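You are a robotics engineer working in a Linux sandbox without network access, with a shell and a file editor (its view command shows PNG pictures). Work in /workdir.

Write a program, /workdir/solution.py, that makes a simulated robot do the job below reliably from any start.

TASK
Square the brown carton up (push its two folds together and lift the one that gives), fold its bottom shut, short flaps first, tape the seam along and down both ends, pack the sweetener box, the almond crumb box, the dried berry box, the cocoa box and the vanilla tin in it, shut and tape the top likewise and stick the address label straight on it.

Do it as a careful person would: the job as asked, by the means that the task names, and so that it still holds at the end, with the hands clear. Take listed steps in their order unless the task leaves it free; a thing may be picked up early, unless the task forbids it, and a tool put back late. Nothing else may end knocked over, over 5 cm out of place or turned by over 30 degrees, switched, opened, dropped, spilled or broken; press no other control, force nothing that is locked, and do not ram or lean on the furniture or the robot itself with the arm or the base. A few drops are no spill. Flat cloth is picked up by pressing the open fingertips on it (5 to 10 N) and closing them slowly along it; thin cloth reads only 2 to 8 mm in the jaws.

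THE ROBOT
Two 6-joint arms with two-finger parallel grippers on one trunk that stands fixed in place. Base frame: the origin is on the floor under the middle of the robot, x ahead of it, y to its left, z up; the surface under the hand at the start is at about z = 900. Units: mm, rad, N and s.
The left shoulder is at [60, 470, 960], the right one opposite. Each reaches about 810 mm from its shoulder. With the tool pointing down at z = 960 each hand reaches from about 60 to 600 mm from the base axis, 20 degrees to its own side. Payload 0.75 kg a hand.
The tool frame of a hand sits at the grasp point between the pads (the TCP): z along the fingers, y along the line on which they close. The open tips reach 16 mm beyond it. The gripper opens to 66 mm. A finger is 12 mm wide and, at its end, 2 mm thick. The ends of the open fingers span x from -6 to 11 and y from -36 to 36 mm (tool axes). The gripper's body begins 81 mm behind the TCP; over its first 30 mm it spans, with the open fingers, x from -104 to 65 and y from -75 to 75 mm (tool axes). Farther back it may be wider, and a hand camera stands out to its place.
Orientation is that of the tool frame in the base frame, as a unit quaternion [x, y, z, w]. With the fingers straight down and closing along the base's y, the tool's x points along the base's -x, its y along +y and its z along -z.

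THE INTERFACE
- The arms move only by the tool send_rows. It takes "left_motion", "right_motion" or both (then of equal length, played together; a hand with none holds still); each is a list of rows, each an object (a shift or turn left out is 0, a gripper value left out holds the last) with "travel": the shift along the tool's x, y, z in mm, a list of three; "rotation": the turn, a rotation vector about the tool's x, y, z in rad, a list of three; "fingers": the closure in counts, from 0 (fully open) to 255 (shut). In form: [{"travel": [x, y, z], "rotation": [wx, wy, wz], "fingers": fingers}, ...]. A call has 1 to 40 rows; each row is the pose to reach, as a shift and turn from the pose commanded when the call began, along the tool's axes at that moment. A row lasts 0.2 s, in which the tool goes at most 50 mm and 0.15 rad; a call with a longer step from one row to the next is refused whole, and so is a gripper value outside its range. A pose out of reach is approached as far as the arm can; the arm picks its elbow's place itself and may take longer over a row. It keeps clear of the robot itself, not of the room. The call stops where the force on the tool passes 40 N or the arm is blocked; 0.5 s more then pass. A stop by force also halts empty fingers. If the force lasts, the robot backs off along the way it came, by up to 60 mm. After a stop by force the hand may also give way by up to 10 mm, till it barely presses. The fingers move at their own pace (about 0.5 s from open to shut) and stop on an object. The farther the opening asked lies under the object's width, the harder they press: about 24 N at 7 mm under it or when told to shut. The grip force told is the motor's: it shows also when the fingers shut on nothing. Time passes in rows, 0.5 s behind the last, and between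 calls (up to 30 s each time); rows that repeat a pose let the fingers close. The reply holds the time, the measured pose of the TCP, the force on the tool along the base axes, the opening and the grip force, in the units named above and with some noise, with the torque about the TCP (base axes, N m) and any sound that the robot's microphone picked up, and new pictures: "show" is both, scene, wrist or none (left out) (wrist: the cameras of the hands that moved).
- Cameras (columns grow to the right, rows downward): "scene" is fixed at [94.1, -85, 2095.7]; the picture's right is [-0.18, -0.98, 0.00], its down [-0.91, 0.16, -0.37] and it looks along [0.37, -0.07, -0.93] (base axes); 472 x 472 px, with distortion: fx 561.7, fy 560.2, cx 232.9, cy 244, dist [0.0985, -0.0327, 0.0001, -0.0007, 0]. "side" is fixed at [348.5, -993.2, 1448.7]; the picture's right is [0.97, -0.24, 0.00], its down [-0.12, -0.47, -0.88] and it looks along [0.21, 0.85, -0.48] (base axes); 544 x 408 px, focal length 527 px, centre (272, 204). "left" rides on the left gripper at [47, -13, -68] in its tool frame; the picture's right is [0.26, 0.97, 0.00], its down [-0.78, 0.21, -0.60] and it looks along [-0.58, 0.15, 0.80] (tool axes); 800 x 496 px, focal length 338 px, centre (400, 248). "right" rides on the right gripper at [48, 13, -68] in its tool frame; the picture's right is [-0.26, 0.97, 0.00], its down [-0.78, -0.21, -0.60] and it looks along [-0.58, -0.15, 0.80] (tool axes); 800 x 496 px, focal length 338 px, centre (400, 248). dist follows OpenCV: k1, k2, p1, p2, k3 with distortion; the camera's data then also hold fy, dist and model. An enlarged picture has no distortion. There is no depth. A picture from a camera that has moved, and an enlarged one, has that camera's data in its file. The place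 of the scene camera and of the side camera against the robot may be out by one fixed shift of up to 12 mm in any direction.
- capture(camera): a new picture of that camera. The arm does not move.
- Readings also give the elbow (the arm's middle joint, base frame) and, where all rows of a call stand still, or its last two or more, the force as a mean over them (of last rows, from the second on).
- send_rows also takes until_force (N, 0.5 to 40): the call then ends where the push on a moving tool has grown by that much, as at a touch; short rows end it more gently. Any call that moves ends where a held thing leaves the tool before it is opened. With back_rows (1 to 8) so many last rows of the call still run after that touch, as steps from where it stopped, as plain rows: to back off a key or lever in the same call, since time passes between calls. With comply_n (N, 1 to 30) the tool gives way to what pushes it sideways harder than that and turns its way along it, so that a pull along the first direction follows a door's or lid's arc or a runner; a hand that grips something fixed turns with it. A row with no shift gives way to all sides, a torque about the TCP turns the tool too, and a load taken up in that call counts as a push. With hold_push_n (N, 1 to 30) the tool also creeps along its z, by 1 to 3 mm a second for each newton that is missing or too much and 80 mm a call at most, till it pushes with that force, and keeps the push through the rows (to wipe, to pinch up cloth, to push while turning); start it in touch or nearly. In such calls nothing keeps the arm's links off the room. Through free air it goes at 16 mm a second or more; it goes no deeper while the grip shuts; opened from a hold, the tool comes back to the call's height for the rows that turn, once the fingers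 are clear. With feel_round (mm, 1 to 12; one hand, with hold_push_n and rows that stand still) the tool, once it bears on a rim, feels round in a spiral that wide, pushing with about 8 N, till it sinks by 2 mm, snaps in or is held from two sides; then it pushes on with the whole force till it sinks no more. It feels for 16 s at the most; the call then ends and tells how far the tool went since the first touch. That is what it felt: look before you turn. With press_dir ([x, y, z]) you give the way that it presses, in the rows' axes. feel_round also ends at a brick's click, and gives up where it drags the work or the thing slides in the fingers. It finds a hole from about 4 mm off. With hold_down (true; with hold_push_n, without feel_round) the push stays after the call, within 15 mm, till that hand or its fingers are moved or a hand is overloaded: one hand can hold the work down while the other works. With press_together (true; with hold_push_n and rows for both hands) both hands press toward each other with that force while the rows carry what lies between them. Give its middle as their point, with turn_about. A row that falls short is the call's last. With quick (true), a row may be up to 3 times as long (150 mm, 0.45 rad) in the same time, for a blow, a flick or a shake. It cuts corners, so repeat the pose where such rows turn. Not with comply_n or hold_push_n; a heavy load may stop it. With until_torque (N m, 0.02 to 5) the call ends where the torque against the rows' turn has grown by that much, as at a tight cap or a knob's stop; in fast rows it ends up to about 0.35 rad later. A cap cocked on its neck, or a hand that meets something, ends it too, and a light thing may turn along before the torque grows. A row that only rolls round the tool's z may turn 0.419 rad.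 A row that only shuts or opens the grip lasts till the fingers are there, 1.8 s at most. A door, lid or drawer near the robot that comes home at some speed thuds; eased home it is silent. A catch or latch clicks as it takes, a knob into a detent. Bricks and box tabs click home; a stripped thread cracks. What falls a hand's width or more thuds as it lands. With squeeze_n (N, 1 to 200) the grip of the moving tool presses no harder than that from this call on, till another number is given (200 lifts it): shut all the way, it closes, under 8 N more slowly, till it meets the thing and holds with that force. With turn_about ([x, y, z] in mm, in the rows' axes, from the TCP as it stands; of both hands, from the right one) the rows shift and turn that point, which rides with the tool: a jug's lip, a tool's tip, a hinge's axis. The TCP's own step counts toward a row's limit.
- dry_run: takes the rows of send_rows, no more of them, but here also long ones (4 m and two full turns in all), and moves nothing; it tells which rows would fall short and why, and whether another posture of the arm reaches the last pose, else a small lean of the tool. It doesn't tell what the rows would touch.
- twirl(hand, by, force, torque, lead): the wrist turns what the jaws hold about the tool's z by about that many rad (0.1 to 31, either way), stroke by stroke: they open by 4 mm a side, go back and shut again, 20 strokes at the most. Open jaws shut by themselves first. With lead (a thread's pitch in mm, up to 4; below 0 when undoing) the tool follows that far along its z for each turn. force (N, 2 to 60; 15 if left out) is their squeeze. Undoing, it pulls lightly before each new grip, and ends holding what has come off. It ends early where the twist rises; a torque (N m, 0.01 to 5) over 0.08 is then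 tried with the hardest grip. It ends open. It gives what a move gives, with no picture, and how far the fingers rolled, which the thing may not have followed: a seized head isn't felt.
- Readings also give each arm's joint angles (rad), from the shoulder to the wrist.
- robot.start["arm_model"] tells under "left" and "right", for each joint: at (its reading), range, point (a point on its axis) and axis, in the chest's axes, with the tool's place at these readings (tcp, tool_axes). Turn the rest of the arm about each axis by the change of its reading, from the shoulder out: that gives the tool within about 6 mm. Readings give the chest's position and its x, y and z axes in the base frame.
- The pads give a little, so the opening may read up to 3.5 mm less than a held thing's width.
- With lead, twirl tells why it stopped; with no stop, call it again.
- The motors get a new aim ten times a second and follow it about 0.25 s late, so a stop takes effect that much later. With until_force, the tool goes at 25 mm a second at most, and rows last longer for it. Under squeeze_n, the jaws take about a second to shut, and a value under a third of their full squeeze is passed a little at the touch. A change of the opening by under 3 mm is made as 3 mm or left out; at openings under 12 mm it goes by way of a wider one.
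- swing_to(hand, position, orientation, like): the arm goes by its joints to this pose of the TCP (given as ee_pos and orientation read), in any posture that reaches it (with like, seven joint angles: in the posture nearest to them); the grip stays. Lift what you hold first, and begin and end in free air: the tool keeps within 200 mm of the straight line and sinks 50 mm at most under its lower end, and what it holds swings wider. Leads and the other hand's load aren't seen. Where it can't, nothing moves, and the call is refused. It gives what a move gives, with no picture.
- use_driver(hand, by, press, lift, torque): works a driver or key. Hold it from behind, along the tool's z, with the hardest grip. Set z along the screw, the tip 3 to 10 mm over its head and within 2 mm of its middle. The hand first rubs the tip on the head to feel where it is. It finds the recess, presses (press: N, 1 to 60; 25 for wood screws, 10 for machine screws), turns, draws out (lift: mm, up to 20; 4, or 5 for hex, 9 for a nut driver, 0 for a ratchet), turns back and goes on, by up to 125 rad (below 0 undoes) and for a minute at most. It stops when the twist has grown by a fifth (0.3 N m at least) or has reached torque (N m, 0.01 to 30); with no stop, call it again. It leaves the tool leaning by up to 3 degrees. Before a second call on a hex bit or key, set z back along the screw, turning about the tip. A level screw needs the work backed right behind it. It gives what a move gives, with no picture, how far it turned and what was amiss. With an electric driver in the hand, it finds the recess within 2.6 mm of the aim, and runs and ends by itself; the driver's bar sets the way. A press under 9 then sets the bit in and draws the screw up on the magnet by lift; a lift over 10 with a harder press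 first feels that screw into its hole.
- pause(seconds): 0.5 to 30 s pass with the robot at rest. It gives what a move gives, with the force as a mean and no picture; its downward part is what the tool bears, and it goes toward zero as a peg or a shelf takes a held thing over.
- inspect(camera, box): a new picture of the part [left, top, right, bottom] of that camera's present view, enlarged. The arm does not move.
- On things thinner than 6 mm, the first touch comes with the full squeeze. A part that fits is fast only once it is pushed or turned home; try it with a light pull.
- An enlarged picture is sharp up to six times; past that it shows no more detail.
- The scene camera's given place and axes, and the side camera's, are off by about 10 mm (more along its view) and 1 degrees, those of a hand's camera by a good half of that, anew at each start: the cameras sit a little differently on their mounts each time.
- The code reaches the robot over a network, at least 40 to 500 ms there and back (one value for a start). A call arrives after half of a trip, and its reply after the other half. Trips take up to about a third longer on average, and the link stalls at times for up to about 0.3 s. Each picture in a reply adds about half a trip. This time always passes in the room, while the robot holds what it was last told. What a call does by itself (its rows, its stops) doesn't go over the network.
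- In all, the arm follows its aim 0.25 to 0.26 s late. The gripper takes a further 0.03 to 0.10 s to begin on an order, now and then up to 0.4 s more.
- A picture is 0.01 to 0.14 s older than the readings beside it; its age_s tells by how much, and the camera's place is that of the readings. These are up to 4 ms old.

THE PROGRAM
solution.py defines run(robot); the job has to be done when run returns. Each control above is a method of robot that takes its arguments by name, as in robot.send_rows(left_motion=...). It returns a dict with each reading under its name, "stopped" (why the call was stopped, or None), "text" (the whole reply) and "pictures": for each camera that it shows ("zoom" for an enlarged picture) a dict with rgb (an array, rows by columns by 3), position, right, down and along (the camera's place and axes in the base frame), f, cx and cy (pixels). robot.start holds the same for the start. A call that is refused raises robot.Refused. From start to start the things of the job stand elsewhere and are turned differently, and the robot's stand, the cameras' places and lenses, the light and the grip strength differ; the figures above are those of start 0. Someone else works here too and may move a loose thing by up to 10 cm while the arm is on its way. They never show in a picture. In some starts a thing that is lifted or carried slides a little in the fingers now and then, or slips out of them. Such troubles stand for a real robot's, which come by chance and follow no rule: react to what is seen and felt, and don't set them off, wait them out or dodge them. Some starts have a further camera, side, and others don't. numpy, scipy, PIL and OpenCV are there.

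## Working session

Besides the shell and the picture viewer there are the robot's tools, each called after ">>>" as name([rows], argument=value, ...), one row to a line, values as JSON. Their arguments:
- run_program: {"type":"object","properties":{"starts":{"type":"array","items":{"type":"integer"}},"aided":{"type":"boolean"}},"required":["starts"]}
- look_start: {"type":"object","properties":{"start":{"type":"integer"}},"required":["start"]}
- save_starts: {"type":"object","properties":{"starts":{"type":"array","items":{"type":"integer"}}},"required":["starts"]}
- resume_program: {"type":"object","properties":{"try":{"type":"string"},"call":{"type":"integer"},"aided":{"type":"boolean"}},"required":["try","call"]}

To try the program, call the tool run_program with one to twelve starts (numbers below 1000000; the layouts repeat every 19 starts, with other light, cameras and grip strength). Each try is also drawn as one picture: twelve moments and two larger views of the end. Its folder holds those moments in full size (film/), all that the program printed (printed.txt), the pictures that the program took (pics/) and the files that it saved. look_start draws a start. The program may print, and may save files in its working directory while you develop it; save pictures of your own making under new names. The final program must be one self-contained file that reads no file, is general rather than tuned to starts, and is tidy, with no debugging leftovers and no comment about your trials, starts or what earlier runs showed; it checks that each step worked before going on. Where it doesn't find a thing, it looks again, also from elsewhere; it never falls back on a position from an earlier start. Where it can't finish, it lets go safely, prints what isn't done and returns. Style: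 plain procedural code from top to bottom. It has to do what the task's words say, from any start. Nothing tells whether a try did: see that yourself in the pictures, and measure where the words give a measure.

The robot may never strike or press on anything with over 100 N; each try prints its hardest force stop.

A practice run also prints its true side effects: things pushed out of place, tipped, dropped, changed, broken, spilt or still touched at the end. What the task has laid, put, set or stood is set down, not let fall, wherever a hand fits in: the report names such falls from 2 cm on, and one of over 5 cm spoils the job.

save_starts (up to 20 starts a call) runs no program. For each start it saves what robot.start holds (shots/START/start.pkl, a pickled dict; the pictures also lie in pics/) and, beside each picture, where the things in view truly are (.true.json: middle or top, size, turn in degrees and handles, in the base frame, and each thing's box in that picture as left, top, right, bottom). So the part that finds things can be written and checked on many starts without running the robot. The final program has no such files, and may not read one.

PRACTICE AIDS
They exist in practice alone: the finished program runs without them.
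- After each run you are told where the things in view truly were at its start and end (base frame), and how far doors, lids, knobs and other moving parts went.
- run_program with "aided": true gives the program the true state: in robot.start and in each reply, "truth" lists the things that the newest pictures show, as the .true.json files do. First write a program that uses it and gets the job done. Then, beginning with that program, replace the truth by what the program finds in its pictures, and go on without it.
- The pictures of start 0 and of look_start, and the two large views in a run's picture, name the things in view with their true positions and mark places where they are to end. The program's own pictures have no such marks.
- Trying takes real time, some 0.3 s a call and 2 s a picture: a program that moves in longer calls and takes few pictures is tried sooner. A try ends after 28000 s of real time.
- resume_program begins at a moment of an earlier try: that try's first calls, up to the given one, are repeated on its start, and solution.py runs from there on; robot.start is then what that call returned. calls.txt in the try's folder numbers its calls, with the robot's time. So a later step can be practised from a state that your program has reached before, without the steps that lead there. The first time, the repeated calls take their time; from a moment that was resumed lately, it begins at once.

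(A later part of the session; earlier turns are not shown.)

>>> run_program(starts=[76,77,78,79,80,81,82,83,84,85,86,87], aided=false)

```text
start 76: the program ran to its end; ended at 1755 s after 854 calls; force stops 0; side effects: none; picture: runs/094_start76/film.png
truly, at the start (base frame, mm): brown carton middle [514.0, -238.0, 902.0], turned -83.0 degrees; sweetener box middle [610.0, 70.0, 932.0], turned -90.0 degrees; brown carton inside top [473.0, -243.0, 976.0], turned -83.0 degrees; almond crumb box middle [610.0, -10.0, 932.0], turned -90.0 degrees; dried berry box middle [435.0, 125.0, 931.0], turned -90.0 degrees; cocoa box middle [435.0, 215.0, 931.0], turned -90.0 degrees; vanilla tin middle [450.0, 30.0, 934.0], turned -90.0 degrees; address label middle [571.0, 200.0, 989.0], turned -90.0 degrees; brown carton left bottom flap middle [430.0, -216.0, 908.0], turned to 0.0 degrees (shut 90.0, open 0.0); brown carton front bottom flap middle [430.0, -248.0, 902.0], turned to 0.0 degrees (shut 90.0, open 0.0); brown carton left wall middle [511.0, -206.0, 908.0], turned to 2.0 degrees (shut 90.0, open 0.0); brown carton back bottom flap middle [447.0, -392.0, 911.0], turned to 0.0 degrees (shut 90.0, open 0.0); brown carton left top flap middle [591.0, -197.0, 908.0], turned to 0.0 degrees (shut 90.0, open 0.0); pastry board middle [520.0, 115.0, 907.0], turned -90.0 degrees; brown carton front top flap middle [599.0, -228.0, 902.0], turned to 0.0 degrees (shut 90.0, open 0.0); brown carton right bottom flap middle [455.0, -424.0, 904.0], turned to -0.0 degrees (shut 90.0, open 0.0)
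truly, at the end (base frame, mm): brown carton middle [503.0, -148.0, 950.0], turned -53.0 degrees; sweetener box middle [502.0, -210.0, 925.0], turned -146.0 degrees; brown carton inside top [443.0, -193.0, 908.0], turned -53.0 degrees; almond crumb box middle [440.0, -140.0, 925.0], turned 37.0 degrees; dried berry box middle [458.0, -257.0, 924.0], turned -145.0 degrees; cocoa box middle [380.0, -169.0, 924.0], turned 36.0 degrees; vanilla tin middle [420.0, -212.0, 923.0], turned 7.0 degrees; address label middle [438.0, -187.0, 1000.0], turned -144.0 degrees; brown carton back wall middle [385.0, -239.0, 950.0], turned to 90.4 degrees (shut 90.0, open 0.0); red tape gun middle [526.0, -574.0, 929.0], turned -4.0 degrees; brown carton back top flap middle [414.0, -217.0, 998.0], turned to 90.0 degrees (shut 90.0, open 0.0)
truly, parts that move: brown carton left bottom flap turns from 90 (shut) to 0 (open) degrees: 0 at the start, -0.8 to 150.1 on the way, 89.7 at the end; brown carton front bottom flap turns from 90 (shut) to 0 (open) degrees: 0 at the start, -0.6 to 90.4 on the way, 90 at the end; brown carton left wall turns from 90 (shut) to 0 (open) degrees: 2 at the start, 2 to 135 on the way, 89.6 at the end; brown carton back bottom flap turns from 90 (shut) to 0 (open) degrees: 0 at the start, -31.9 to 90.4 on the way, 90 at the end; brown carton left top flap turns from 90 (shut) to 0 (open) degrees: 0 at the start, -1.9 to 127.7 on the way, 89.9 at the end; brown carton front top flap turns from 90 (shut) to 0 (open) degrees: 0 at the start, -62.3 to 90.3 on the way, 90.2 at the end; brown carton right bottom flap turns from 90 (shut) to 0 (open) degrees: -0 at the start, -0 to 150.3 on the way, 89.7 at the end; brown carton back wall turns from 90 (shut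) to 0 (open) degrees: 178 at the start, 45 to 178 on the way, 90.4 at the end
The carton is packed, taped and labelled.

start 77: the program ran to its end; ended at 1706 s after 802 calls; force stops 0; side effects: none; picture: runs/094_start77/film.png
truly, at the start (base frame, mm): brown carton middle [464.0, -244.0, 902.0], turned -109.0 degrees; sweetener box middle [560.0, 20.0, 932.0], turned -90.0 degrees; brown carton inside top [424.0, -230.0, 976.0], turned -109.0 degrees; almond crumb box middle [560.0, -60.0, 932.0], turned -90.0 degrees; dried berry box middle [385.0, 75.0, 931.0], turned -90.0 degrees; cocoa box middle [385.0, 165.0, 931.0], turned -90.0 degrees; vanilla tin middle [400.0, -20.0, 934.0], turned -90.0 degrees; address label middle [521.0, 150.0, 989.0], turned -90.0 degrees; brown carton left bottom flap middle [398.0, -187.0, 908.0], turned to 0.0 degrees (shut 90.0, open 0.0); brown carton front bottom flap middle [383.0, -216.0, 902.0], turned to 0.0 degrees (shut 90.0, open 0.0); brown carton back bottom flap middle [336.0, -353.0, 911.0], turned to 0.0 degrees (shut 90.0, open 0.0); brown carton left wall middle [474.0, -213.0, 908.0], turned to 2.0 degrees (shut 90.0, open 0.0); brown carton right bottom flap middle [329.0, -385.0, 904.0], turned to -0.0 degrees (shut 90.0, open 0.0); brown carton back wall middle [416.0, -381.0, 911.0], turned to 178.0 degrees (shut 90.0, open 0.0); brown carton right wall middle [405.0, -412.0, 904.0], turned to 2.0 degrees (shut 90.0, open 0.0); brown carton left top flap middle [551.0, -240.0, 908.0], turned to 0.0 degrees (shut 90.0, open 0.0)
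truly, at the end (base frame, mm): brown carton middle [451.0, -183.0, 950.0], turned -52.0 degrees; sweetener box middle [454.0, -247.0, 925.0], turned -146.0 degrees; brown carton inside top [393.0, -228.0, 908.0], turned -52.0 degrees; almond crumb box middle [388.0, -171.0, 925.0], turned 36.0 degrees; dried berry box middle [407.0, -293.0, 924.0], turned -144.0 degrees; cocoa box middle [329.0, -201.0, 924.0], turned 33.0 degrees; vanilla tin middle [366.0, -243.0, 923.0], turned -6.0 degrees; address label middle [385.0, -218.0, 1000.0], turned -142.0 degrees; red tape gun middle [463.0, -628.0, 929.0], turned 4.0 degrees; brown carton back wall middle [334.0, -275.0, 950.0], turned to 90.2 degrees (shut 90.0, open 0.0); brown carton back top flap middle [364.0, -252.0, 998.0], turned to 90.0 degrees (shut 90.0, open 0.0); brown carton right top flap middle [436.0, -284.0, 994.0], turned to 89.9 degrees (shut 90.0, open 0.0); brown carton right wall middle [459.0, -313.0, 950.0], turned to 89.8 degrees (shut 90.0, open 0.0); brown carton back bottom flap middle [364.0, -252.0, 902.0], turned to 90.0 degrees (shut 90.0, open 0.0); brown carton left top flap middle [350.0, -173.0, 994.0], turned to 89.9 degrees (shut 90.0, open 0.0); brown carton right bottom flap middle [436.0, -284.0, 905.0], turned to 89.7 degrees (shut 90.0, open 0.0)
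truly, parts that move: brown carton left bottom flap turns from 90 (shut) to 0 (open) degrees: 0 at the start, -0.7 to 149.3 on the way, 89.7 at the end; brown carton front bottom flap turns from 90 (shut) to 0 (open) degrees: 0 at the start, -1.9 to 90.4 on the way, 90 at the end; brown carton back bottom flap turns from 90 (shut) to 0 (open) degrees: 0 at the start, -28.7 to 90.4 on the way, 90 at the end; brown carton left wall turns from 90 (shut) to 0 (open) degrees: 2 at the start, 2 to 135 on the way, 89.8 at the end; brown carton right bottom flap turns from 90 (shut) to 0 (open) degrees: -0 at the start, -0.4 to 149.5 on the way, 89.7 at the end; brown carton back wall turns from 90 (shut) to 0 (open) degrees: 178 at the start, 45 to 178 on the way, 90.2 at the end; brown carton right wall turns from 90 (shut) to 0 (open) degrees: 2 at the start, 2 to 89.8 on the way, 89.8 at the end; brown carton left top flap turns from 90 (shut) to 0 (open) degrees: 0 at the start, -1 to 129.4 on the way, 89.9 at the end
The carton is packed, taped and labelled.

start 78: the program ran to its end; ended at 1549 s after 714 calls; force stops 0; side effects: none; picture: runs/094_start78/film.png
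truly, at the start (base frame, mm): brown carton middle [493.0, -273.0, 902.0], turned -87.0 degrees; sweetener box middle [560.0, 20.0, 932.0], turned -90.0 degrees; brown carton inside top [451.0, -274.0, 976.0], turned -87.0 degrees; almond crumb box middle [560.0, -60.0, 932.0], turned -90.0 degrees; dried berry box middle [385.0, 75.0, 931.0], turned -90.0 degrees; cocoa box middle [385.0, 165.0, 931.0], turned -90.0 degrees; vanilla tin middle [400.0, -20.0, 934.0], turned -90.0 degrees; address label middle [521.0, 150.0, 989.0], turned -90.0 degrees; brown carton left bottom flap middle [410.0, -244.0, 908.0], turned to 0.0 degrees (shut 90.0, open 0.0); brown carton front bottom flap middle [408.0, -276.0, 902.0], turned to 0.0 degrees (shut 90.0, open 0.0); beater middle [656.0, 659.0, 1045.0], turned 1.0 degrees; brown carton left wall middle [491.0, -240.0, 908.0], turned to 2.0 degrees (shut 90.0, open 0.0); brown carton back bottom flap middle [414.0, -421.0, 911.0], turned to 0.0 degrees (shut 90.0, open 0.0); brown carton right bottom flap middle [420.0, -454.0, 904.0], turned to -0.0 degrees (shut 90.0, open 0.0); brown carton left top flap middle [573.0, -236.0, 908.0], turned to 0.0 degrees (shut 90.0, open 0.0); brown carton back wall middle [499.0, -417.0, 911.0], turned to 178.0 degrees (shut 90.0, open 0.0)
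truly, at the end (base frame, mm): brown carton middle [204.0, -670.0, 50.0], turned -43.0 degrees; sweetener box middle [230.0, -730.0, 26.0], turned -133.0 degrees; almond crumb box middle [153.0, -661.0, 25.0], turned 47.0 degrees; dried berry box middle [199.0, -760.0, 43.0], turned -46.0 degrees; cocoa box middle [147.0, -742.0, 21.0], turned -37.0 degrees; vanilla tin middle [62.0, -710.0, 29.0], turned -42.0 degrees; address label middle [521.0, 151.0, 989.0], turned -90.0 degrees; red tape gun middle [457.0, -632.0, 929.0], turned 0.0 degrees
truly, parts that move: brown carton left bottom flap turns from 90 (shut) to 0 (open) degrees: 0 at the start, -3.5 to 146 on the way, 89.7 at the end; brown carton front bottom flap turns from 90 (shut) to 0 (open) degrees: 0 at the start, -3.2 to 90.9 on the way, 89.9 at the end; brown carton left wall turns from 90 (shut) to 0 (open) degrees: 2 at the start, 2 to 135 on the way, 89.8 at the end; brown carton back bottom flap turns from 90 (shut) to 0 (open) degrees: 0 at the start, -30.5 to 90.9 on the way, 89.8 at the end; brown carton right bottom flap turns from 90 (shut) to 0 (open) degrees: -0 at the start, -0.3 to 148.1 on the way, 89.7 at the end; brown carton left top flap turns from 90 (shut) to 0 (open) degrees: 0 at the start, -1.8 to 128.5 on the way, 83.2 at the end; brown carton back wall turns from 90 (shut) to 0 (open) degrees: 178 at the start, 45 to 178 on the way, 90.2 at the end; brown carton right wall turns from 90 (shut) to 0 (open) degrees: 2 at the start, 2 to 91.1 on the way, 89.8 at the end
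Stopped: the carton was not found.
Not done: fold the top shut, tape the top, stick the label on

start 79: the program ran to its end; ended at 1167 s after 499 calls; force stops 0; side effects: none; picture: runs/094_start79/film.png
truly, at the start (base frame, mm): brown carton middle [523.0, -230.0, 902.0], turned -79.0 degrees; sweetener box middle [610.0, 70.0, 932.0], turned -90.0 degrees; brown carton inside top [482.0, -238.0, 976.0], turned -79.0 degrees; almond crumb box middle [610.0, -10.0, 932.0], turned -90.0 degrees; dried berry box middle [435.0, 125.0, 931.0], turned -90.0 degrees; cocoa box middle [435.0, 215.0, 931.0], turned -90.0 degrees; vanilla tin middle [450.0, 30.0, 934.0], turned -90.0 degrees; address label middle [571.0, 200.0, 989.0], turned -90.0 degrees; brown carton left bottom flap middle [437.0, -214.0, 908.0], turned to 0.0 degrees (shut 90.0, open 0.0); brown carton front bottom flap middle [439.0, -247.0, 902.0], turned to 0.0 degrees (shut 90.0, open 0.0); brown carton left wall middle [516.0, -198.0, 908.0], turned to 2.0 degrees (shut 90.0, open 0.0); brown carton back bottom flap middle [468.0, -389.0, 911.0], turned to 0.0 degrees (shut 90.0, open 0.0); brown carton left top flap middle [596.0, -182.0, 908.0], turned to 0.0 degrees (shut 90.0, open 0.0); brown carton right bottom flap middle [479.0, -420.0, 904.0], turned to -0.0 degrees (shut 90.0, open 0.0); brown carton front top flap middle [606.0, -213.0, 902.0], turned to 0.0 degrees (shut 90.0, open 0.0); brown carton back wall middle [552.0, -372.0, 911.0], turned to 178.0 degrees (shut 90.0, open 0.0)
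truly, at the end (base frame, mm): brown carton middle [503.0, -253.0, 950.0], turned -56.0 degrees; sweetener box middle [610.0, 70.0, 932.0], turned -90.0 degrees; brown carton inside top [441.0, -294.0, 908.0], turned -56.0 degrees; almond crumb box middle [610.0, -11.0, 932.0], turned -89.0 degrees; dried berry box middle [435.0, 125.0, 931.0], turned -90.0 degrees; cocoa box middle [435.0, 215.0, 931.0], turned -90.0 degrees; vanilla tin middle [450.0, 30.0, 934.0], turned -90.0 degrees; address label middle [571.0, 200.0, 989.0], turned -90.0 degrees; brown carton back top flap middle [367.0, -352.0, 1029.0], turned to -33.0 degrees (shut 90.0, open 0.0); brown carton back wall middle [384.0, -341.0, 950.0], turned to 92.7 degrees (shut 90.0, open 0.0); brown carton right top flap middle [503.0, -386.0, 1031.0], turned to -0.5 degrees (shut 90.0, open 0.0); brown carton right wall middle [503.0, -386.0, 950.0], turned to 87.3 degrees (shut 90.0, open 0.0); brown carton back bottom flap middle [414.0, -321.0, 902.0], turned to 90.0 degrees (shut 90.0, open 0.0); brown carton left top flap middle [383.0, -208.0, 1031.0], turned to -0.5 degrees (shut 90.0, open 0.0); red tape gun middle [531.0, -592.0, 929.0], turned 0.0 degrees; brown carton right bottom flap middle [481.0, -356.0, 906.0], turned to 89.8 degrees (shut 90.0, open 0.0)
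truly, parts that move: brown carton left bottom flap turns from 90 (shut) to 0 (open) degrees: 0 at the start, 0 to 152.5 on the way, 89.8 at the end; brown carton front bottom flap turns from 90 (shut) to 0 (open) degrees: 0 at the start, -0.1 to 90.4 on the way, 90.1 at the end; brown carton left wall turns from 90 (shut) to 0 (open) degrees: 2 at the start, 2 to 135 on the way, 87.3 at the end; brown carton back bottom flap turns from 90 (shut) to 0 (open) degrees: 0 at the start, -30.3 to 90.4 on the way, 90 at the end; brown carton left top flap turns from 90 (shut) to 0 (open) degrees: 0 at the start, -0.7 to 0.3 on the way, -0.5 at the end; brown carton right bottom flap turns from 90 (shut) to 0 (open) degrees: -0 at the start, -0 to 148.8 on the way, 89.8 at the end; brown carton front top flap turns from 90 (shut) to 0 (open) degrees: 0 at the start, -63.3 to 5.2 on the way, -35 at the end; brown carton back wall turns from 90 (shut) to 0 (open) degrees: 178 at the start, 45 to 178 on the way, 92.7 at the end
Stopped: the sweetener box could not be packed.
Not done: pack the sweetener box, pack the almond crumb box, pack the dried berry box, pack the cocoa box, pack the vanilla tin, fold the top shut, tape the top, stick the label on

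start 80: the program ran to its end; ended at 2198 s after 951 calls; force stops 0; side effects: none; picture: runs/094_start80/film.png
truly, at the start (base frame, mm): brown carton middle [504.0, -224.0, 902.0], turned -106.0 degrees; sweetener box middle [610.0, 70.0, 932.0], turned -90.0 degrees; brown carton inside top [463.0, -212.0, 976.0], turned -106.0 degrees; almond crumb box middle [610.0, -10.0, 932.0], turned -90.0 degrees; dried berry box middle [435.0, 125.0, 931.0], turned -90.0 degrees; cocoa box middle [435.0, 215.0, 931.0], turned -90.0 degrees; vanilla tin middle [450.0, 30.0, 934.0], turned -90.0 degrees; address label middle [571.0, 200.0, 989.0], turned -90.0 degrees; brown carton left bottom flap middle [435.0, -170.0, 908.0], turned to 0.0 degrees (shut 90.0, open 0.0); brown carton front bottom flap middle [422.0, -200.0, 902.0], turned to 0.0 degrees (shut 90.0, open 0.0); brown carton back bottom flap middle [382.0, -340.0, 911.0], turned to 0.0 degrees (shut 90.0, open 0.0); brown carton left wall middle [513.0, -193.0, 908.0], turned to 2.0 degrees (shut 90.0, open 0.0); brown carton right bottom flap middle [377.0, -372.0, 904.0], turned to -0.0 degrees (shut 90.0, open 0.0); brown carton back wall middle [464.0, -363.0, 911.0], turned to 178.0 degrees (shut 90.0, open 0.0); brown carton right wall middle [455.0, -395.0, 904.0], turned to 2.0 degrees (shut 90.0, open 0.0); brown carton left top flap middle [591.0, -215.0, 908.0], turned to 0.0 degrees (shut 90.0, open 0.0)
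truly, at the end (base frame, mm): brown carton middle [492.0, -149.0, 950.0], turned -52.0 degrees; sweetener box middle [493.0, -215.0, 925.0], turned -144.0 degrees; brown carton inside top [434.0, -195.0, 908.0], turned -52.0 degrees; almond crumb box middle [424.0, -137.0, 925.0], turned 37.0 degrees; dried berry box middle [448.0, -263.0, 924.0], turned -143.0 degrees; cocoa box middle [365.0, -168.0, 924.0], turned 37.0 degrees; vanilla tin middle [403.0, -212.0, 923.0], turned 9.0 degrees; address label middle [426.0, -187.0, 1001.0], turned -143.0 degrees; brown carton back wall middle [376.0, -241.0, 950.0], turned to 90.4 degrees (shut 90.0, open 0.0); red tape gun middle [522.0, -567.0, 929.0], turned -2.0 degrees; brown carton back top flap middle [405.0, -219.0, 998.0], turned to 90.3 degrees (shut 90.0, open 0.0); brown carton right top flap middle [477.0, -250.0, 994.0], turned to 90.0 degrees (shut 90.0, open 0.0)
truly, parts that move: brown carton left bottom flap turns from 90 (shut) to 0 (open) degrees: 0 at the start, -0.5 to 150.5 on the way, 89.7 at the end; brown carton front bottom flap turns from 90 (shut) to 0 (open) degrees: 0 at the start, -3.8 to 90.4 on the way, 90 at the end; brown carton back bottom flap turns from 90 (shut) to 0 (open) degrees: 0 at the start, -28.6 to 90.4 on the way, 90 at the end; brown carton left wall turns from 90 (shut) to 0 (open) degrees: 2 at the start, 2 to 135 on the way, 89.6 at the end; brown carton right bottom flap turns from 90 (shut) to 0 (open) degrees: -0 at the start, -0 to 152.9 on the way, 89.7 at the end; brown carton back wall turns from 90 (shut) to 0 (open) degrees: 178 at the start, 45 to 178 on the way, 90.4 at the end; brown carton right wall turns from 90 (shut) to 0 (open) degrees: 2 at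 the start, 2 to 90.6 on the way, 89.6 at the end; brown carton left top flap turns from 90 (shut) to 0 (open) degrees: 0 at the start, -1.3 to 127.5 on the way, 90 at the end
Taping was broken off: the tape gun is caught
The carton is packed, taped and labelled.

start 81: the program ran to its end; ended at 2244 s after 1062 calls; force stops 0; side effects: none; picture: runs/094_start81/film.png
truly, at the start (base frame, mm): brown carton middle [482.0, -299.0, 902.0], turned -89.0 degrees; sweetener box middle [560.0, 20.0, 932.0], turned -90.0 degrees; brown carton inside top [440.0, -300.0, 976.0], turned -89.0 degrees; almond crumb box middle [560.0, -60.0, 932.0], turned -90.0 degrees; dried berry box middle [385.0, 75.0, 931.0], turned -90.0 degrees; cocoa box middle [385.0, 165.0, 931.0], turned -90.0 degrees; vanilla tin middle [400.0, -20.0, 934.0], turned -90.0 degrees; address label middle [521.0, 150.0, 989.0], turned -90.0 degrees; brown carton left bottom flap middle [401.0, -267.0, 908.0], turned to 0.0 degrees (shut 90.0, open 0.0); brown carton front bottom flap middle [397.0, -300.0, 902.0], turned to 0.0 degrees (shut 90.0, open 0.0); brown carton left wall middle [482.0, -266.0, 908.0], turned to 2.0 degrees (shut 90.0, open 0.0); beater middle [656.0, 659.0, 1045.0], turned 1.0 degrees; back left ring key middle [644.0, 459.0, 903.0], slid to -0.0 (shut 0.0, open 2.0); front left ring key middle [644.0, 485.0, 903.0], slid to -0.0 (shut 0.0, open 2.0); front right ring key middle [644.0, 433.0, 903.0], slid to -0.0 (shut 0.0, open 2.0); back right ring key middle [644.0, 407.0, 903.0], slid to -0.0 (shut 0.0, open 2.0)
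truly, at the end (base frame, mm): brown carton middle [446.0, -188.0, 950.0], turned -53.0 degrees; sweetener box middle [444.0, -250.0, 925.0], turned -150.0 degrees; brown carton inside top [387.0, -232.0, 908.0], turned -53.0 degrees; almond crumb box middle [386.0, -165.0, 925.0], turned 41.0 degrees; dried berry box middle [397.0, -297.0, 924.0], turned -148.0 degrees; cocoa box middle [323.0, -197.0, 924.0], turned 38.0 degrees; vanilla tin middle [361.0, -246.0, 923.0], turned -8.0 degrees; address label middle [383.0, -223.0, 1001.0], turned -142.0 degrees; brown carton back wall middle [328.0, -278.0, 950.0], turned to 90.4 degrees (shut 90.0, open 0.0); red tape gun middle [453.0, -665.0, 929.0], turned -1.0 degrees; brown carton back top flap middle [357.0, -255.0, 998.0], turned to 89.8 degrees (shut 90.0, open 0.0); brown carton right top flap middle [429.0, -289.0, 994.0], turned to 90.0 degrees (shut 90.0, open 0.0); brown carton right wall middle [451.0, -318.0, 950.0], turned to 89.6 degrees (shut 90.0, open 0.0); brown carton back bottom flap middle [357.0, -255.0, 902.0], turned to 90.0 degrees (shut 90.0, open 0.0); brown carton right bottom flap middle [429.0, -289.0, 905.0], turned to 89.7 degrees (shut 90.0, open 0.0); brown carton left top flap middle [345.0, -177.0, 994.0], turned to 90.0 degrees (shut 90.0, open 0.0)
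truly, parts that move: brown carton left bottom flap turns from 90 (shut) to 0 (open) degrees: 0 at the start, 0 to 146.7 on the way, 89.7 at the end; brown carton front bottom flap turns from 90 (shut) to 0 (open) degrees: 0 at the start, -1.3 to 90.4 on the way, 90 at the end; brown carton left wall turns from 90 (shut) to 0 (open) degrees: 2 at the start, 2 to 135 on the way, 89.6 at the end; back left ring key slides from 0 (shut) to 2 (open) mm: -0 at the start, -0 to -0 on the way, -0 at the end; front left ring key slides from 0 (shut) to 2 (open) mm: -0 at the start, -0 to -0 on the way, -0 at the end; front right ring key slides from 0 (shut) to 2 (open) mm: -0 at the start, -0 to -0 on the way, -0 at the end; back right ring key slides from 0 (shut) to 2 (open) mm: -0 at the start, -0 to -0 on the way, -0 at the end; brown carton right bottom flap turns from 90 (shut) to 0 (open) degrees: -0 at the start, -0.2 to 147.4 on the way, 89.7 at the end
Not done: tape the top without a gap

start 82: the program ran to its end; ended at 1808 s after 883 calls; force stops 0; side effects: none; picture: runs/094_start82/film.png
truly, at the start (base frame, mm): brown carton middle [412.0, -75.0, 902.0], turned -95.0 degrees; sweetener box middle [560.0, 220.0, 932.0], turned -90.0 degrees; brown carton inside top [370.0, -71.0, 976.0], turned -95.0 degrees; almond crumb box middle [560.0, 140.0, 932.0], turned -90.0 degrees; dried berry box middle [385.0, 275.0, 931.0], turned -90.0 degrees; cocoa box middle [385.0, 365.0, 931.0], turned -90.0 degrees; vanilla tin middle [400.0, 180.0, 934.0], turned -90.0 degrees; address label middle [521.0, 350.0, 989.0], turned -90.0 degrees; brown carton left bottom flap middle [334.0, -35.0, 908.0], turned to 0.0 degrees (shut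 90.0, open 0.0); brown carton front bottom flap middle [328.0, -68.0, 902.0], turned to 0.0 degrees (shut 90.0, open 0.0); brown carton left wall middle [415.0, -43.0, 908.0], turned to 2.0 degrees (shut 90.0, open 0.0); brown carton back bottom flap middle [315.0, -212.0, 911.0], turned to 0.0 degrees (shut 90.0, open 0.0); brown carton right bottom flap middle [316.0, -245.0, 904.0], turned to -0.0 degrees (shut 90.0, open 0.0); brown carton back wall middle [400.0, -219.0, 911.0], turned to 178.0 degrees (shut 90.0, open 0.0); brown carton left top flap middle [496.0, -50.0, 908.0], turned to 0.0 degrees (shut 90.0, open 0.0); brown carton front top flap middle [497.0, -82.0, 902.0], turned to 0.0 degrees (shut 90.0, open 0.0)
truly, at the end (base frame, mm): brown carton middle [446.0, -145.0, 950.0], turned -53.0 degrees; sweetener box middle [441.0, -207.0, 925.0], turned -144.0 degrees; almond crumb box middle [395.0, -131.0, 925.0], turned 38.0 degrees; dried berry box middle [398.0, -258.0, 924.0], turned -147.0 degrees; cocoa box middle [329.0, -159.0, 924.0], turned 35.0 degrees; vanilla tin middle [360.0, -213.0, 923.0], turned 97.0 degrees; address label middle [385.0, -178.0, 1000.0], turned -144.0 degrees; red tape gun middle [482.0, -463.0, 929.0], turned -25.0 degrees; brown carton back wall middle [328.0, -235.0, 950.0], turned to 90.4 degrees (shut 90.0, open 0.0); brown carton back top flap middle [357.0, -213.0, 998.0], turned to 89.8 degrees (shut 90.0, open 0.0); brown carton right top flap middle [429.0, -246.0, 994.0], turned to 89.9 degrees (shut 90.0, open 0.0); brown carton right wall middle [451.0, -276.0, 950.0], turned to 89.6 degrees (shut 90.0, open 0.0); label feeder middle [518.0, 356.0, 951.0], turned -89.0 degrees
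truly, parts that move: brown carton left bottom flap turns from 90 (shut) to 0 (open) degrees: 0 at the start, -0.6 to 145.4 on the way, 89.7 at the end; brown carton front bottom flap turns from 90 (shut) to 0 (open) degrees: 0 at the start, -3.4 to 90.4 on the way, 90 at the end; brown carton left wall turns from 90 (shut) to 0 (open) degrees: 2 at the start, 2 to 135 on the way, 89.6 at the end; brown carton back bottom flap turns from 90 (shut) to 0 (open) degrees: 0 at the start, -27.9 to 90.4 on the way, 90 at the end; brown carton right bottom flap turns from 90 (shut) to 0 (open) degrees: -0 at the start, -0.2 to 144.3 on the way, 89.7 at the end; brown carton back wall turns from 90 (shut) to 0 (open) degrees: 178 at the start, 45 to 178 on the way, 90.4 at the end; brown carton left top flap turns from 90 (shut) to 0 (open) degrees: 0 at the start, -0.7 to 127.4 on the way, 89.9 at the end; brown carton front top flap turns from 90 (shut) to 0 (open) degrees: 0 at the start, -54.8 to 90.3 on the way, 90.3 at the end
The carton is packed, taped and labelled.

start 83: the program ran to its end; ended at 1942 s after 873 calls; force stops 0; side effects: none; picture: runs/094_start83/film.png
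truly, at the start (base frame, mm): brown carton middle [412.0, -304.0, 902.0], turned -60.0 degrees; sweetener box middle [560.0, 20.0, 932.0], turned -90.0 degrees; brown carton inside top [375.0, -325.0, 976.0], turned -60.0 degrees; almond crumb box middle [560.0, -60.0, 932.0], turned -90.0 degrees; dried berry box middle [385.0, 75.0, 931.0], turned -90.0 degrees; cocoa box middle [385.0, 165.0, 931.0], turned -90.0 degrees; vanilla tin middle [400.0, -20.0, 934.0], turned -90.0 degrees; address label middle [521.0, 150.0, 989.0], turned -90.0 degrees; brown carton left bottom flap middle [325.0, -316.0, 908.0], turned to 0.0 degrees (shut 90.0, open 0.0); brown carton left wall middle [395.0, -276.0, 908.0], turned to 2.0 degrees (shut 90.0, open 0.0); brown carton front bottom flap middle [338.0, -346.0, 902.0], turned to 0.0 degrees (shut 90.0, open 0.0); brown carton left top flap middle [466.0, -235.0, 908.0], turned to 0.0 degrees (shut 90.0, open 0.0); beater middle [656.0, 659.0, 1045.0], turned 1.0 degrees; brown carton front top flap middle [486.0, -262.0, 902.0], turned to 0.0 degrees (shut 90.0, open 0.0); brown carton back bottom flap middle [409.0, -472.0, 911.0], turned to 0.0 degrees (shut 90.0, open 0.0); brown carton back wall middle [483.0, -430.0, 911.0], turned to 178.0 degrees (shut 90.0, open 0.0)
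truly, at the end (base frame, mm): brown carton middle [453.0, -177.0, 950.0], turned -51.0 degrees; sweetener box middle [458.0, -245.0, 925.0], turned -144.0 degrees; brown carton inside top [395.0, -224.0, 908.0], turned -51.0 degrees; almond crumb box middle [387.0, -168.0, 925.0], turned 40.0 degrees; dried berry box middle [408.0, -291.0, 924.0], turned -142.0 degrees; cocoa box middle [334.0, -204.0, 924.0], turned 39.0 degrees; vanilla tin middle [370.0, -243.0, 923.0], turned -6.0 degrees; address label middle [388.0, -212.0, 1000.0], turned -140.0 degrees; brown carton back wall middle [337.0, -271.0, 950.0], turned to 90.2 degrees (shut 90.0, open 0.0); red tape gun middle [473.0, -612.0, 929.0], turned 6.0 degrees; brown carton back top flap middle [366.0, -248.0, 998.0], turned to 90.1 degrees (shut 90.0, open 0.0); brown carton right top flap middle [439.0, -279.0, 994.0], turned to 89.9 degrees (shut 90.0, open 0.0); brown carton right wall middle [462.0, -307.0, 950.0], turned to 89.8 degrees (shut 90.0, open 0.0); brown carton back bottom flap middle [366.0, -248.0, 902.0], turned to 90.0 degrees (shut 90.0, open 0.0)
truly, parts that move: brown carton left bottom flap turns from 90 (shut) to 0 (open) degrees: 0 at the start, -0.8 to 146.9 on the way, 89.7 at the end; brown carton left wall turns from 90 (shut) to 0 (open) degrees: 2 at the start, 2 to 135 on the way, 89.8 at the end; brown carton front bottom flap turns from 90 (shut) to 0 (open) degrees: 0 at the start, -2 to 90.4 on the way, 90 at the end; brown carton left top flap turns from 90 (shut) to 0 (open) degrees: 0 at the start, -1.6 to 130.2 on the way, 89.9 at the end; brown carton front top flap turns from 90 (shut) to 0 (open) degrees: 0 at the start, -63.9 to 90.3 on the way, 90.2 at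 the end; brown carton back bottom flap turns from 90 (shut) to 0 (open) degrees: 0 at the start, -27.9 to 90.4 on the way, 90 at the end; brown carton back wall turns from 90 (shut) to 0 (open) degrees: 178 at the start, 45 to 178 on the way, 90.2 at the end; brown carton right bottom flap turns from 90 (shut) to 0 (open) degrees: -0 at the start, -0.1 to 149.7 on the way, 89.7 at the end
The carton is packed, taped and labelled.

start 84: the program ran to its end; ended at 1849 s after 794 calls; force stops 0; side effects: none; picture: runs/094_start84/film.png
truly, at the start (base frame, mm): brown carton middle [494.0, -268.0, 902.0], turned -84.0 degrees; sweetener box middle [530.0, 5.0, 932.0], turned -91.0 degrees; brown carton inside top [452.0, -273.0, 976.0], turned -84.0 degrees; almond crumb box middle [529.0, -75.0, 932.0], turned -91.0 degrees; dried berry box middle [356.0, 62.0, 931.0], turned -91.0 degrees; cocoa box middle [357.0, 152.0, 931.0], turned -91.0 degrees; vanilla tin middle [370.0, -33.0, 934.0], turned -91.0 degrees; address label middle [493.0, 135.0, 989.0], turned -91.0 degrees; brown carton left bottom flap middle [410.0, -244.0, 908.0], turned to 0.0 degrees (shut 90.0, open 0.0); brown carton front bottom flap middle [409.0, -277.0, 902.0], turned to 0.0 degrees (shut 90.0, open 0.0); pastry board middle [441.0, 51.0, 907.0], turned -91.0 degrees; brown carton left wall middle [491.0, -236.0, 908.0], turned to 2.0 degrees (shut 90.0, open 0.0); label feeder middle [519.0, 135.0, 951.0], turned -91.0 degrees; brown carton back bottom flap middle [424.0, -421.0, 911.0], turned to 0.0 degrees (shut 90.0, open 0.0); brown carton left top flap middle [572.0, -227.0, 908.0], turned to 0.0 degrees (shut 90.0, open 0.0); brown carton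 right bottom flap middle [432.0, -453.0, 904.0], turned to -0.0 degrees (shut 90.0, open 0.0)
truly, at the end (base frame, mm): brown carton middle [446.0, -202.0, 950.0], turned -52.0 degrees; sweetener box middle [449.0, -267.0, 925.0], turned -145.0 degrees; brown carton inside top [388.0, -247.0, 908.0], turned -52.0 degrees; almond crumb box middle [386.0, -187.0, 925.0], turned 36.0 degrees; dried berry box middle [397.0, -316.0, 924.0], turned -144.0 degrees; cocoa box middle [322.0, -216.0, 924.0], turned 37.0 degrees; vanilla tin middle [362.0, -260.0, 923.0], turned -7.0 degrees; address label middle [377.0, -236.0, 1000.0], turned -142.0 degrees; brown carton back wall middle [329.0, -293.0, 950.0], turned to 90.1 degrees (shut 90.0, open 0.0); brown carton back top flap middle [358.0, -270.0, 998.0], turned to 90.0 degrees (shut 90.0, open 0.0); brown carton right top flap middle [431.0, -302.0, 994.0], turned to 89.9 degrees (shut 90.0, open 0.0); red tape gun middle [468.0, -638.0, 929.0], turned 1.0 degrees; brown carton right wall middle [453.0, -332.0, 950.0], turned to 89.9 degrees (shut 90.0, open 0.0); brown carton back bottom flap middle [358.0, -270.0, 902.0], turned to 90.0 degrees (shut 90.0, open 0.0); brown carton left top flap middle [345.0, -192.0, 994.0], turned to 89.9 degrees (shut 90.0, open 0.0); brown carton front top flap middle [417.0, -224.0, 998.0], turned to 90.2 degrees (shut 90.0, open 0.0)
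truly, parts that move: brown carton left bottom flap turns from 90 (shut) to 0 (open) degrees: 0 at the start, -0.3 to 144.5 on the way, 89.7 at the end; brown carton front bottom flap turns from 90 (shut) to 0 (open) degrees: 0 at the start, -3.5 to 90.4 on the way, 90 at the end; brown carton left wall turns from 90 (shut) to 0 (open) degrees: 2 at the start, 2 to 135 on the way, 89.9 at the end; brown carton back bottom flap turns from 90 (shut) to 0 (open) degrees: 0 at the start, -28.6 to 90.4 on the way, 90 at the end; brown carton left top flap turns from 90 (shut) to 0 (open) degrees: 0 at the start, -0.6 to 131.8 on the way, 89.9 at the end; brown carton right bottom flap turns from 90 (shut) to 0 (open) degrees: -0 at the start, -0.2 to 151.4 on the way, 89.7 at the end; brown carton right wall turns from 90 (shut) to 0 (open) degrees: 2 at the start, 2 to 90.9 on the way, 89.9 at the end; brown carton back wall turns from 90 (shut) to 0 (open) degrees: 178 at the start, 45 to 178 on the way, 90.1 at the end
The carton is packed, taped and labelled.

start 85: the program ran to its end; ended at 1712 s after 809 calls; force stops 0; side effects: none; picture: runs/094_start85/film.png
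truly, at the start (base frame, mm): brown carton middle [440.0, -281.0, 902.0], turned -70.0 degrees; sweetener box middle [560.0, 20.0, 932.0], turned -90.0 degrees; brown carton inside top [400.0, -295.0, 976.0], turned -70.0 degrees; almond crumb box middle [560.0, -60.0, 932.0], turned -90.0 degrees; dried berry box middle [385.0, 75.0, 931.0], turned -90.0 degrees; cocoa box middle [385.0, 165.0, 931.0], turned -90.0 degrees; vanilla tin middle [400.0, -20.0, 934.0], turned -90.0 degrees; address label middle [521.0, 150.0, 989.0], turned -90.0 degrees; brown carton left bottom flap middle [352.0, -278.0, 908.0], turned to 0.0 degrees (shut 90.0, open 0.0); brown carton front bottom flap middle [360.0, -310.0, 902.0], turned to 0.0 degrees (shut 90.0, open 0.0); brown carton left wall middle [429.0, -250.0, 908.0], turned to 2.0 degrees (shut 90.0, open 0.0); brown carton back bottom flap middle [409.0, -446.0, 911.0], turned to 0.0 degrees (shut 90.0, open 0.0); brown carton left top flap middle [505.0, -223.0, 908.0], turned to 0.0 degrees (shut 90.0, open 0.0); brown carton front top flap middle [520.0, -252.0, 902.0], turned to 0.0 degrees (shut 90.0, open 0.0); brown carton back wall middle [489.0, -417.0, 911.0], turned to 178.0 degrees (shut 90.0, open 0.0); brown carton right bottom flap middle [424.0, -475.0, 904.0], turned to -0.0 degrees (shut 90.0, open 0.0)
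truly, at the end (base frame, mm): brown carton middle [437.0, -181.0, 950.0], turned -47.0 degrees; sweetener box middle [444.0, -247.0, 925.0], turned -139.0 degrees; brown carton inside top [382.0, -231.0, 908.0], turned -47.0 degrees; almond crumb box middle [375.0, -176.0, 925.0], turned 45.0 degrees; dried berry box middle [400.0, -299.0, 924.0], turned -136.0 degrees; cocoa box middle [316.0, -214.0, 924.0], turned 47.0 degrees; vanilla tin middle [358.0, -254.0, 923.0], turned -2.0 degrees; address label middle [383.0, -229.0, 1000.0], turned -138.0 degrees; brown carton back wall middle [328.0, -283.0, 950.0], turned to 90.5 degrees (shut 90.0, open 0.0); brown carton back top flap middle [355.0, -258.0, 998.0], turned to 90.0 degrees (shut 90.0, open 0.0); red tape gun middle [456.0, -678.0, 929.0], turned 7.0 degrees; brown carton right top flap middle [429.0, -284.0, 994.0], turned to 89.8 degrees (shut 90.0, open 0.0); brown carton right wall middle [454.0, -311.0, 950.0], turned to 89.5 degrees (shut 90.0, open 0.0); brown carton back bottom flap middle [355.0, -258.0, 902.0], turned to 90.0 degrees (shut 90.0, open 0.0); brown carton left top flap middle [335.0, -180.0, 994.0], turned to 89.8 degrees (shut 90.0, open 0.0); brown carton front top flap middle [409.0, -206.0, 998.0], turned to 90.1 degrees (shut 90.0, open 0.0)
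truly, parts that move: brown carton left bottom flap turns from 90 (shut) to 0 (open) degrees: 0 at the start, -2.1 to 149.8 on the way, 89.7 at the end; brown carton front bottom flap turns from 90 (shut) to 0 (open) degrees: 0 at the start, -3.9 to 90.6 on the way, 90 at the end; brown carton left wall turns from 90 (shut) to 0 (open) degrees: 2 at the start, 2 to 135 on the way, 89.5 at the end; brown carton back bottom flap turns from 90 (shut) to 0 (open) degrees: 0 at the start, -28.1 to 90.5 on the way, 90 at the end; brown carton left top flap turns from 90 (shut) to 0 (open) degrees: 0 at the start, -1.3 to 127.9 on the way, 89.8 at the end; brown carton front top flap turns from 90 (shut) to 0 (open) degrees: 0 at the start, -74.3 to 90.3 on the way, 90.1 at the end; brown carton back wall turns from 90 (shut) to 0 (open) degrees: 178 at the start, 45 to 178 on the way, 90.5 at the end; brown carton right bottom flap turns from 90 (shut) to 0 (open) degrees: -0 at the start, -0 to 152.5 on the way, 89.7 at the end
The carton is packed, taped and labelled.

start 86: the program ran to its end; ended at 1939 s after 874 calls; force stops 0; side effects: none; picture: runs/094_start86/film.png
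truly, at the start (base frame, mm): brown carton middle [417.0, -149.0, 902.0], turned -79.0 degrees; sweetener box middle [560.0, 120.0, 932.0], turned -90.0 degrees; brown carton inside top [376.0, -157.0, 976.0], turned -79.0 degrees; almond crumb box middle [560.0, 40.0, 932.0], turned -90.0 degrees; dried berry box middle [385.0, 175.0, 931.0], turned -90.0 degrees; cocoa box middle [385.0, 265.0, 931.0], turned -90.0 degrees; vanilla tin middle [400.0, 80.0, 934.0], turned -90.0 degrees; address label middle [521.0, 250.0, 989.0], turned -90.0 degrees; brown carton left bottom flap middle [331.0, -132.0, 908.0], turned to 0.0 degrees (shut 90.0, open 0.0); brown carton front bottom flap middle [334.0, -165.0, 902.0], turned to 0.0 degrees (shut 90.0, open 0.0); brown carton left wall middle [411.0, -117.0, 908.0], turned to 2.0 degrees (shut 90.0, open 0.0); brown carton back bottom flap middle [362.0, -307.0, 911.0], turned to 0.0 degrees (shut 90.0, open 0.0); brown carton left top flap middle [491.0, -101.0, 908.0], turned to 0.0 degrees (shut 90.0, open 0.0); brown carton right bottom flap middle [372.0, -338.0, 904.0], turned to -0.0 degrees (shut 90.0, open 0.0); brown carton back wall middle [446.0, -291.0, 911.0], turned to 178.0 degrees (shut 90.0, open 0.0); brown carton front top flap middle [501.0, -132.0, 902.0], turned to 0.0 degrees (shut 90.0, open 0.0)
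truly, at the end (base frame, mm): brown carton middle [443.0, -148.0, 950.0], turned -52.0 degrees; sweetener box middle [445.0, -209.0, 925.0], turned -143.0 degrees; brown carton inside top [385.0, -194.0, 908.0], turned -52.0 degrees; almond crumb box middle [383.0, -130.0, 925.0], turned 41.0 degrees; dried berry box middle [398.0, -264.0, 924.0], turned -143.0 degrees; cocoa box middle [318.0, -163.0, 924.0], turned 38.0 degrees; vanilla tin middle [360.0, -211.0, 923.0], turned 87.0 degrees; address label middle [380.0, -183.0, 1001.0], turned -142.0 degrees; red tape gun middle [466.0, -510.0, 929.0], turned -1.0 degrees; brown carton back wall middle [327.0, -240.0, 950.0], turned to 90.4 degrees (shut 90.0, open 0.0); brown carton back top flap middle [356.0, -218.0, 998.0], turned to 89.8 degrees (shut 90.0, open 0.0); brown carton right top flap middle [428.0, -249.0, 994.0], turned to 89.9 degrees (shut 90.0, open 0.0); brown carton right wall middle [451.0, -278.0, 950.0], turned to 89.6 degrees (shut 90.0, open 0.0)
truly, parts that move: brown carton left bottom flap turns from 90 (shut) to 0 (open) degrees: 0 at the start, -0.2 to 141.4 on the way, 89.7 at the end; brown carton front bottom flap turns from 90 (shut) to 0 (open) degrees: 0 at the start, -3.5 to 90.5 on the way, 90 at the end; brown carton left wall turns from 90 (shut) to 0 (open) degrees: 2 at the start, 2 to 135 on the way, 89.6 at the end; brown carton back bottom flap turns from 90 (shut) to 0 (open) degrees: 0 at the start, -31.6 to 90.3 on the way, 90 at the end; brown carton left top flap turns from 90 (shut) to 0 (open) degrees: 0 at the start, -1.3 to 127.9 on the way, 89.9 at the end; brown carton right bottom flap turns from 90 (shut) to 0 (open) degrees: -0 at the start, -0.5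 to 149 on the way, 89.7 at the end; brown carton back wall turns from 90 (shut) to 0 (open) degrees: 178 at the start, 45 to 178 on the way, 90.4 at the end; brown carton front top flap turns from 90 (shut) to 0 (open) degrees: 0 at the start, -51.1 to 90.3 on the way, 90.3 at the end
The carton is packed, taped and labelled.

start 87: the program ran to its end; ended at 2041 s after 901 calls; force stops 0; side effects: none; picture: runs/094_start87/film.png
truly, at the start (base frame, mm): brown carton middle [427.0, -237.0, 902.0], turned -95.0 degrees; sweetener box middle [560.0, 120.0, 932.0], turned -90.0 degrees; brown carton inside top [386.0, -234.0, 976.0], turned -95.0 degrees; almond crumb box middle [560.0, 40.0, 932.0], turned -90.0 degrees; dried berry box middle [385.0, 175.0, 931.0], turned -90.0 degrees; cocoa box middle [385.0, 265.0, 931.0], turned -90.0 degrees; vanilla tin middle [400.0, 80.0, 934.0], turned -90.0 degrees; address label middle [521.0, 250.0, 989.0], turned -90.0 degrees; brown carton left bottom flap middle [349.0, -198.0, 908.0], turned to 0.0 degrees (shut 90.0, open 0.0); brown carton front bottom flap middle [343.0, -230.0, 902.0], turned to 0.0 degrees (shut 90.0, open 0.0); brown carton left wall middle [430.0, -205.0, 908.0], turned to 2.0 degrees (shut 90.0, open 0.0); brown carton left top flap middle [511.0, -211.0, 908.0], turned to 0.0 degrees (shut 90.0, open 0.0); brown carton back bottom flap middle [331.0, -375.0, 911.0], turned to 0.0 degrees (shut 90.0, open 0.0); brown carton front top flap middle [512.0, -244.0, 902.0], turned to 0.0 degrees (shut 90.0, open 0.0); brown carton right bottom flap middle [332.0, -407.0, 904.0], turned to -0.0 degrees (shut 90.0, open 0.0); brown carton back wall middle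 [415.0, -382.0, 911.0], turned to 178.0 degrees (shut 90.0, open 0.0)
truly, at the end (base frame, mm): brown carton middle [439.0, -150.0, 950.0], turned -53.0 degrees; sweetener box middle [439.0, -210.0, 925.0], turned -144.0 degrees; brown carton inside top [380.0, -195.0, 908.0], turned -53.0 degrees; almond crumb box middle [383.0, -131.0, 925.0], turned 36.0 degrees; dried berry box middle [401.0, -255.0, 924.0], turned -144.0 degrees; cocoa box middle [327.0, -161.0, 924.0], turned 35.0 degrees; vanilla tin middle [359.0, -208.0, 923.0], turned 66.0 degrees; address label middle [376.0, -185.0, 1000.0], turned -142.0 degrees; red tape gun middle [457.0, -561.0, 929.0], turned -2.0 degrees; brown carton back wall middle [322.0, -241.0, 950.0], turned to 90.6 degrees (shut 90.0, open 0.0); brown carton back top flap middle [351.0, -219.0, 998.0], turned to 89.9 degrees (shut 90.0, open 0.0); brown carton right top flap middle [423.0, -251.0, 994.0], turned to 90.0 degrees (shut 90.0, open 0.0); brown carton right wall middle [446.0, -280.0, 950.0], turned to 89.4 degrees (shut 90.0, open 0.0)
truly, parts that move: brown carton left bottom flap turns from 90 (shut) to 0 (open) degrees: 0 at the start, 0 to 143.5 on the way, 89.7 at the end; brown carton front bottom flap turns from 90 (shut) to 0 (open) degrees: 0 at the start, -3.5 to 90.4 on the way, 90 at the end; brown carton left wall turns from 90 (shut) to 0 (open) degrees: 2 at the start, 2 to 135 on the way, 89.4 at the end; brown carton left top flap turns from 90 (shut) to 0 (open) degrees: 0 at the start, -0.6 to 128.9 on the way, 90 at the end; brown carton back bottom flap turns from 90 (shut) to 0 (open) degrees: 0 at the start, -28.5 to 90.4 on the way, 90 at the end; brown carton front top flap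 turns from 90 (shut) to 0 (open) degrees: 0 at the start, -42.9 to 90.3 on the way, 90.3 at the end; brown carton right bottom flap turns from 90 (shut) to 0 (open) degrees: -0 at the start, -0.8 to 146.7 on the way, 89.7 at the end; brown carton back wall turns from 90 (shut) to 0 (open) degrees: 178 at the start, 45 to 178 on the way, 90.6 at the end
The carton is packed, taped and labelled.
```

```bash
cd /workdir && ls runs/094_start78 runs/094_start78/film && ls runs/094_start78/pics | tail -30 && tail -75 runs/094_start78/calls.txt | cut -c1-220; ls runs/094_start79/pics | tail -30; tail -30 runs/094_start79/calls.txt | cut -c1-200
```

```text
runs/094_start78:
calls.txt
film
film.png
pics
printed.txt
solution.py

runs/094_start78/film:
00_0s.png
01_51s.png
02_95s.png
03_157s.png
04_245s.png
05_338s.png
06_543s.png
07_714s.png
08_883s.png
09_1090s.png
10_1276s.png
11_1549s.png
646_right.json
646_right.png
668_zoom.json
668_zoom.png
669_zoom.json
669_zoom.png
675_right.json
675_right.png
696_zoom.json
696_zoom.png
697_zoom.json
697_zoom.png
711_zoom.json
711_zoom.png
725_zoom.json
725_zoom.png
743_zoom.json
743_zoom.png
756_zoom.json
756_zoom.png
757_zoom.json
757_zoom.png
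772_zoom.json
772_zoom.png
773_zoom.json
773_zoom.png
774_zoom.json
774_zoom.png
776_right.json
776_right.png
640 1350.6 s send_rows
641 1352.3 s send_rows
642 1354.0 s send_rows
643 1357.4 s send_rows
644 1361.1 s send_rows
645 1364.8 s pause
646 1366.5 s send_rows
647 1367.7 s send_rows
648 1369.2 s send_rows
649 1373.5 s send_rows
650 1373.7 s inspect
651 1380.6 s send_rows
652 1381.5 s send_rows
653 1382.4 s send_rows
654 1383.3 s send_rows
655 1385.1 s send_rows
656 1386.5 s send_rows
657 1387.4 s send_rows
658 1391.1 s send_rows
659 1394.9 s pause
660 1396.6 s send_rows
661 1397.7 s send_rows
662 1399.3 s send_rows
663 1403.2 s send_rows
664 1403.4 s inspect
665 1412.3 s send_rows
666 1413.2 s send_rows
667 1414.9 s send_rows
668 1415.8 s send_rows
669 1416.8 s send_rows
670 1417.7 s send_rows
671 1421.7 s send_rows
672 1423.0 s send_rows
673 1424.9 s send_rows
674 1426.2 s send_rows
675 1436.0 s pause
676 1437.3 s send_rows
677 1440.4 s send_rows
678 1443.3 s send_rows
679 1449.5 s send_rows
680 1450.6 s send_rows
681 1450.8 s inspect
682 1457.6 s send_rows
683 1459.1 s send_rows
684 1460.0 s send_rows
685 1461.0 s send_rows
686 1461.9 s send_rows
687 1463.3 s send_rows
688 1465.7 s send_rows
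689 1467.0 s send_rows
690 1476.7 s pause
691 1478.1 s send_rows
692 1481.3 s send_rows
693 1485.6 s send_rows
694 1485.9 s inspect
695 1488.7 s inspect
696 1497.5 s send_rows
697 1499.0 s send_rows
698 1500.0 s send_rows
699 1501.1 s send_rows
700 1503.6 s send_rows
701 1504.8 s send_rows
702 1512.2 s send_rows
703 1517.9 s pause
704 1520.0 s send_rows
705 1521.2 s send_rows
706 1522.9 s send_rows
707 1524.2 s send_rows
708 1530.6 s send_rows
709 1530.8 s inspect
710 1534.7 s inspect
711 1538.9 s inspect
712 1545.3 s send_rows
713 1545.5 s capture
714 1548.5 s send_rows
505_zoom.json
505_zoom.png
506_zoom.json
506_zoom.png
509_left.json
509_left.png
515_zoom.json
515_zoom.png
516_zoom.json
516_zoom.png
520_left.json
520_left.png
526_zoom.json
526_zoom.png
527_zoom.json
527_zoom.png
530_left.json
530_left.png
536_zoom.json
536_zoom.png
537_zoom.json
537_zoom.png
540_left.json
540_left.png
547_zoom.json
547_zoom.png
548_zoom.json
548_zoom.png
551_left.json
551_left.png
470 1096.2 s inspect
471 1099.5 s inspect
472 1106.3 s send_rows
473 1107.8 s send_rows
474 1108.0 s capture
475 1109.6 s send_rows
476 1110.9 s send_rows
477 1112.2 s send_rows
478 1114.1 s send_rows
479 1119.6 s send_rows
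480 1119.7 s inspect
481 1123.0 s inspect
482 1129.8 s send_rows
483 1131.3 s send_rows
484 1131.4 s capture
485 1133.1 s send_rows
486 1134.4 s send_rows
487 1135.7 s send_rows
488 1137.7 s send_rows
489 1143.2 s send_rows
490 1143.4 s inspect
491 1147.2 s inspect
492 1154.0 s send_rows
493 1155.5 s send_rows
494 1155.6 s capture
495 1157.3 s send_rows
496 1158.6 s send_rows
497 1159.8 s send_rows
498 1161.7 s send_rows
499 1167.3 s send_rows
```

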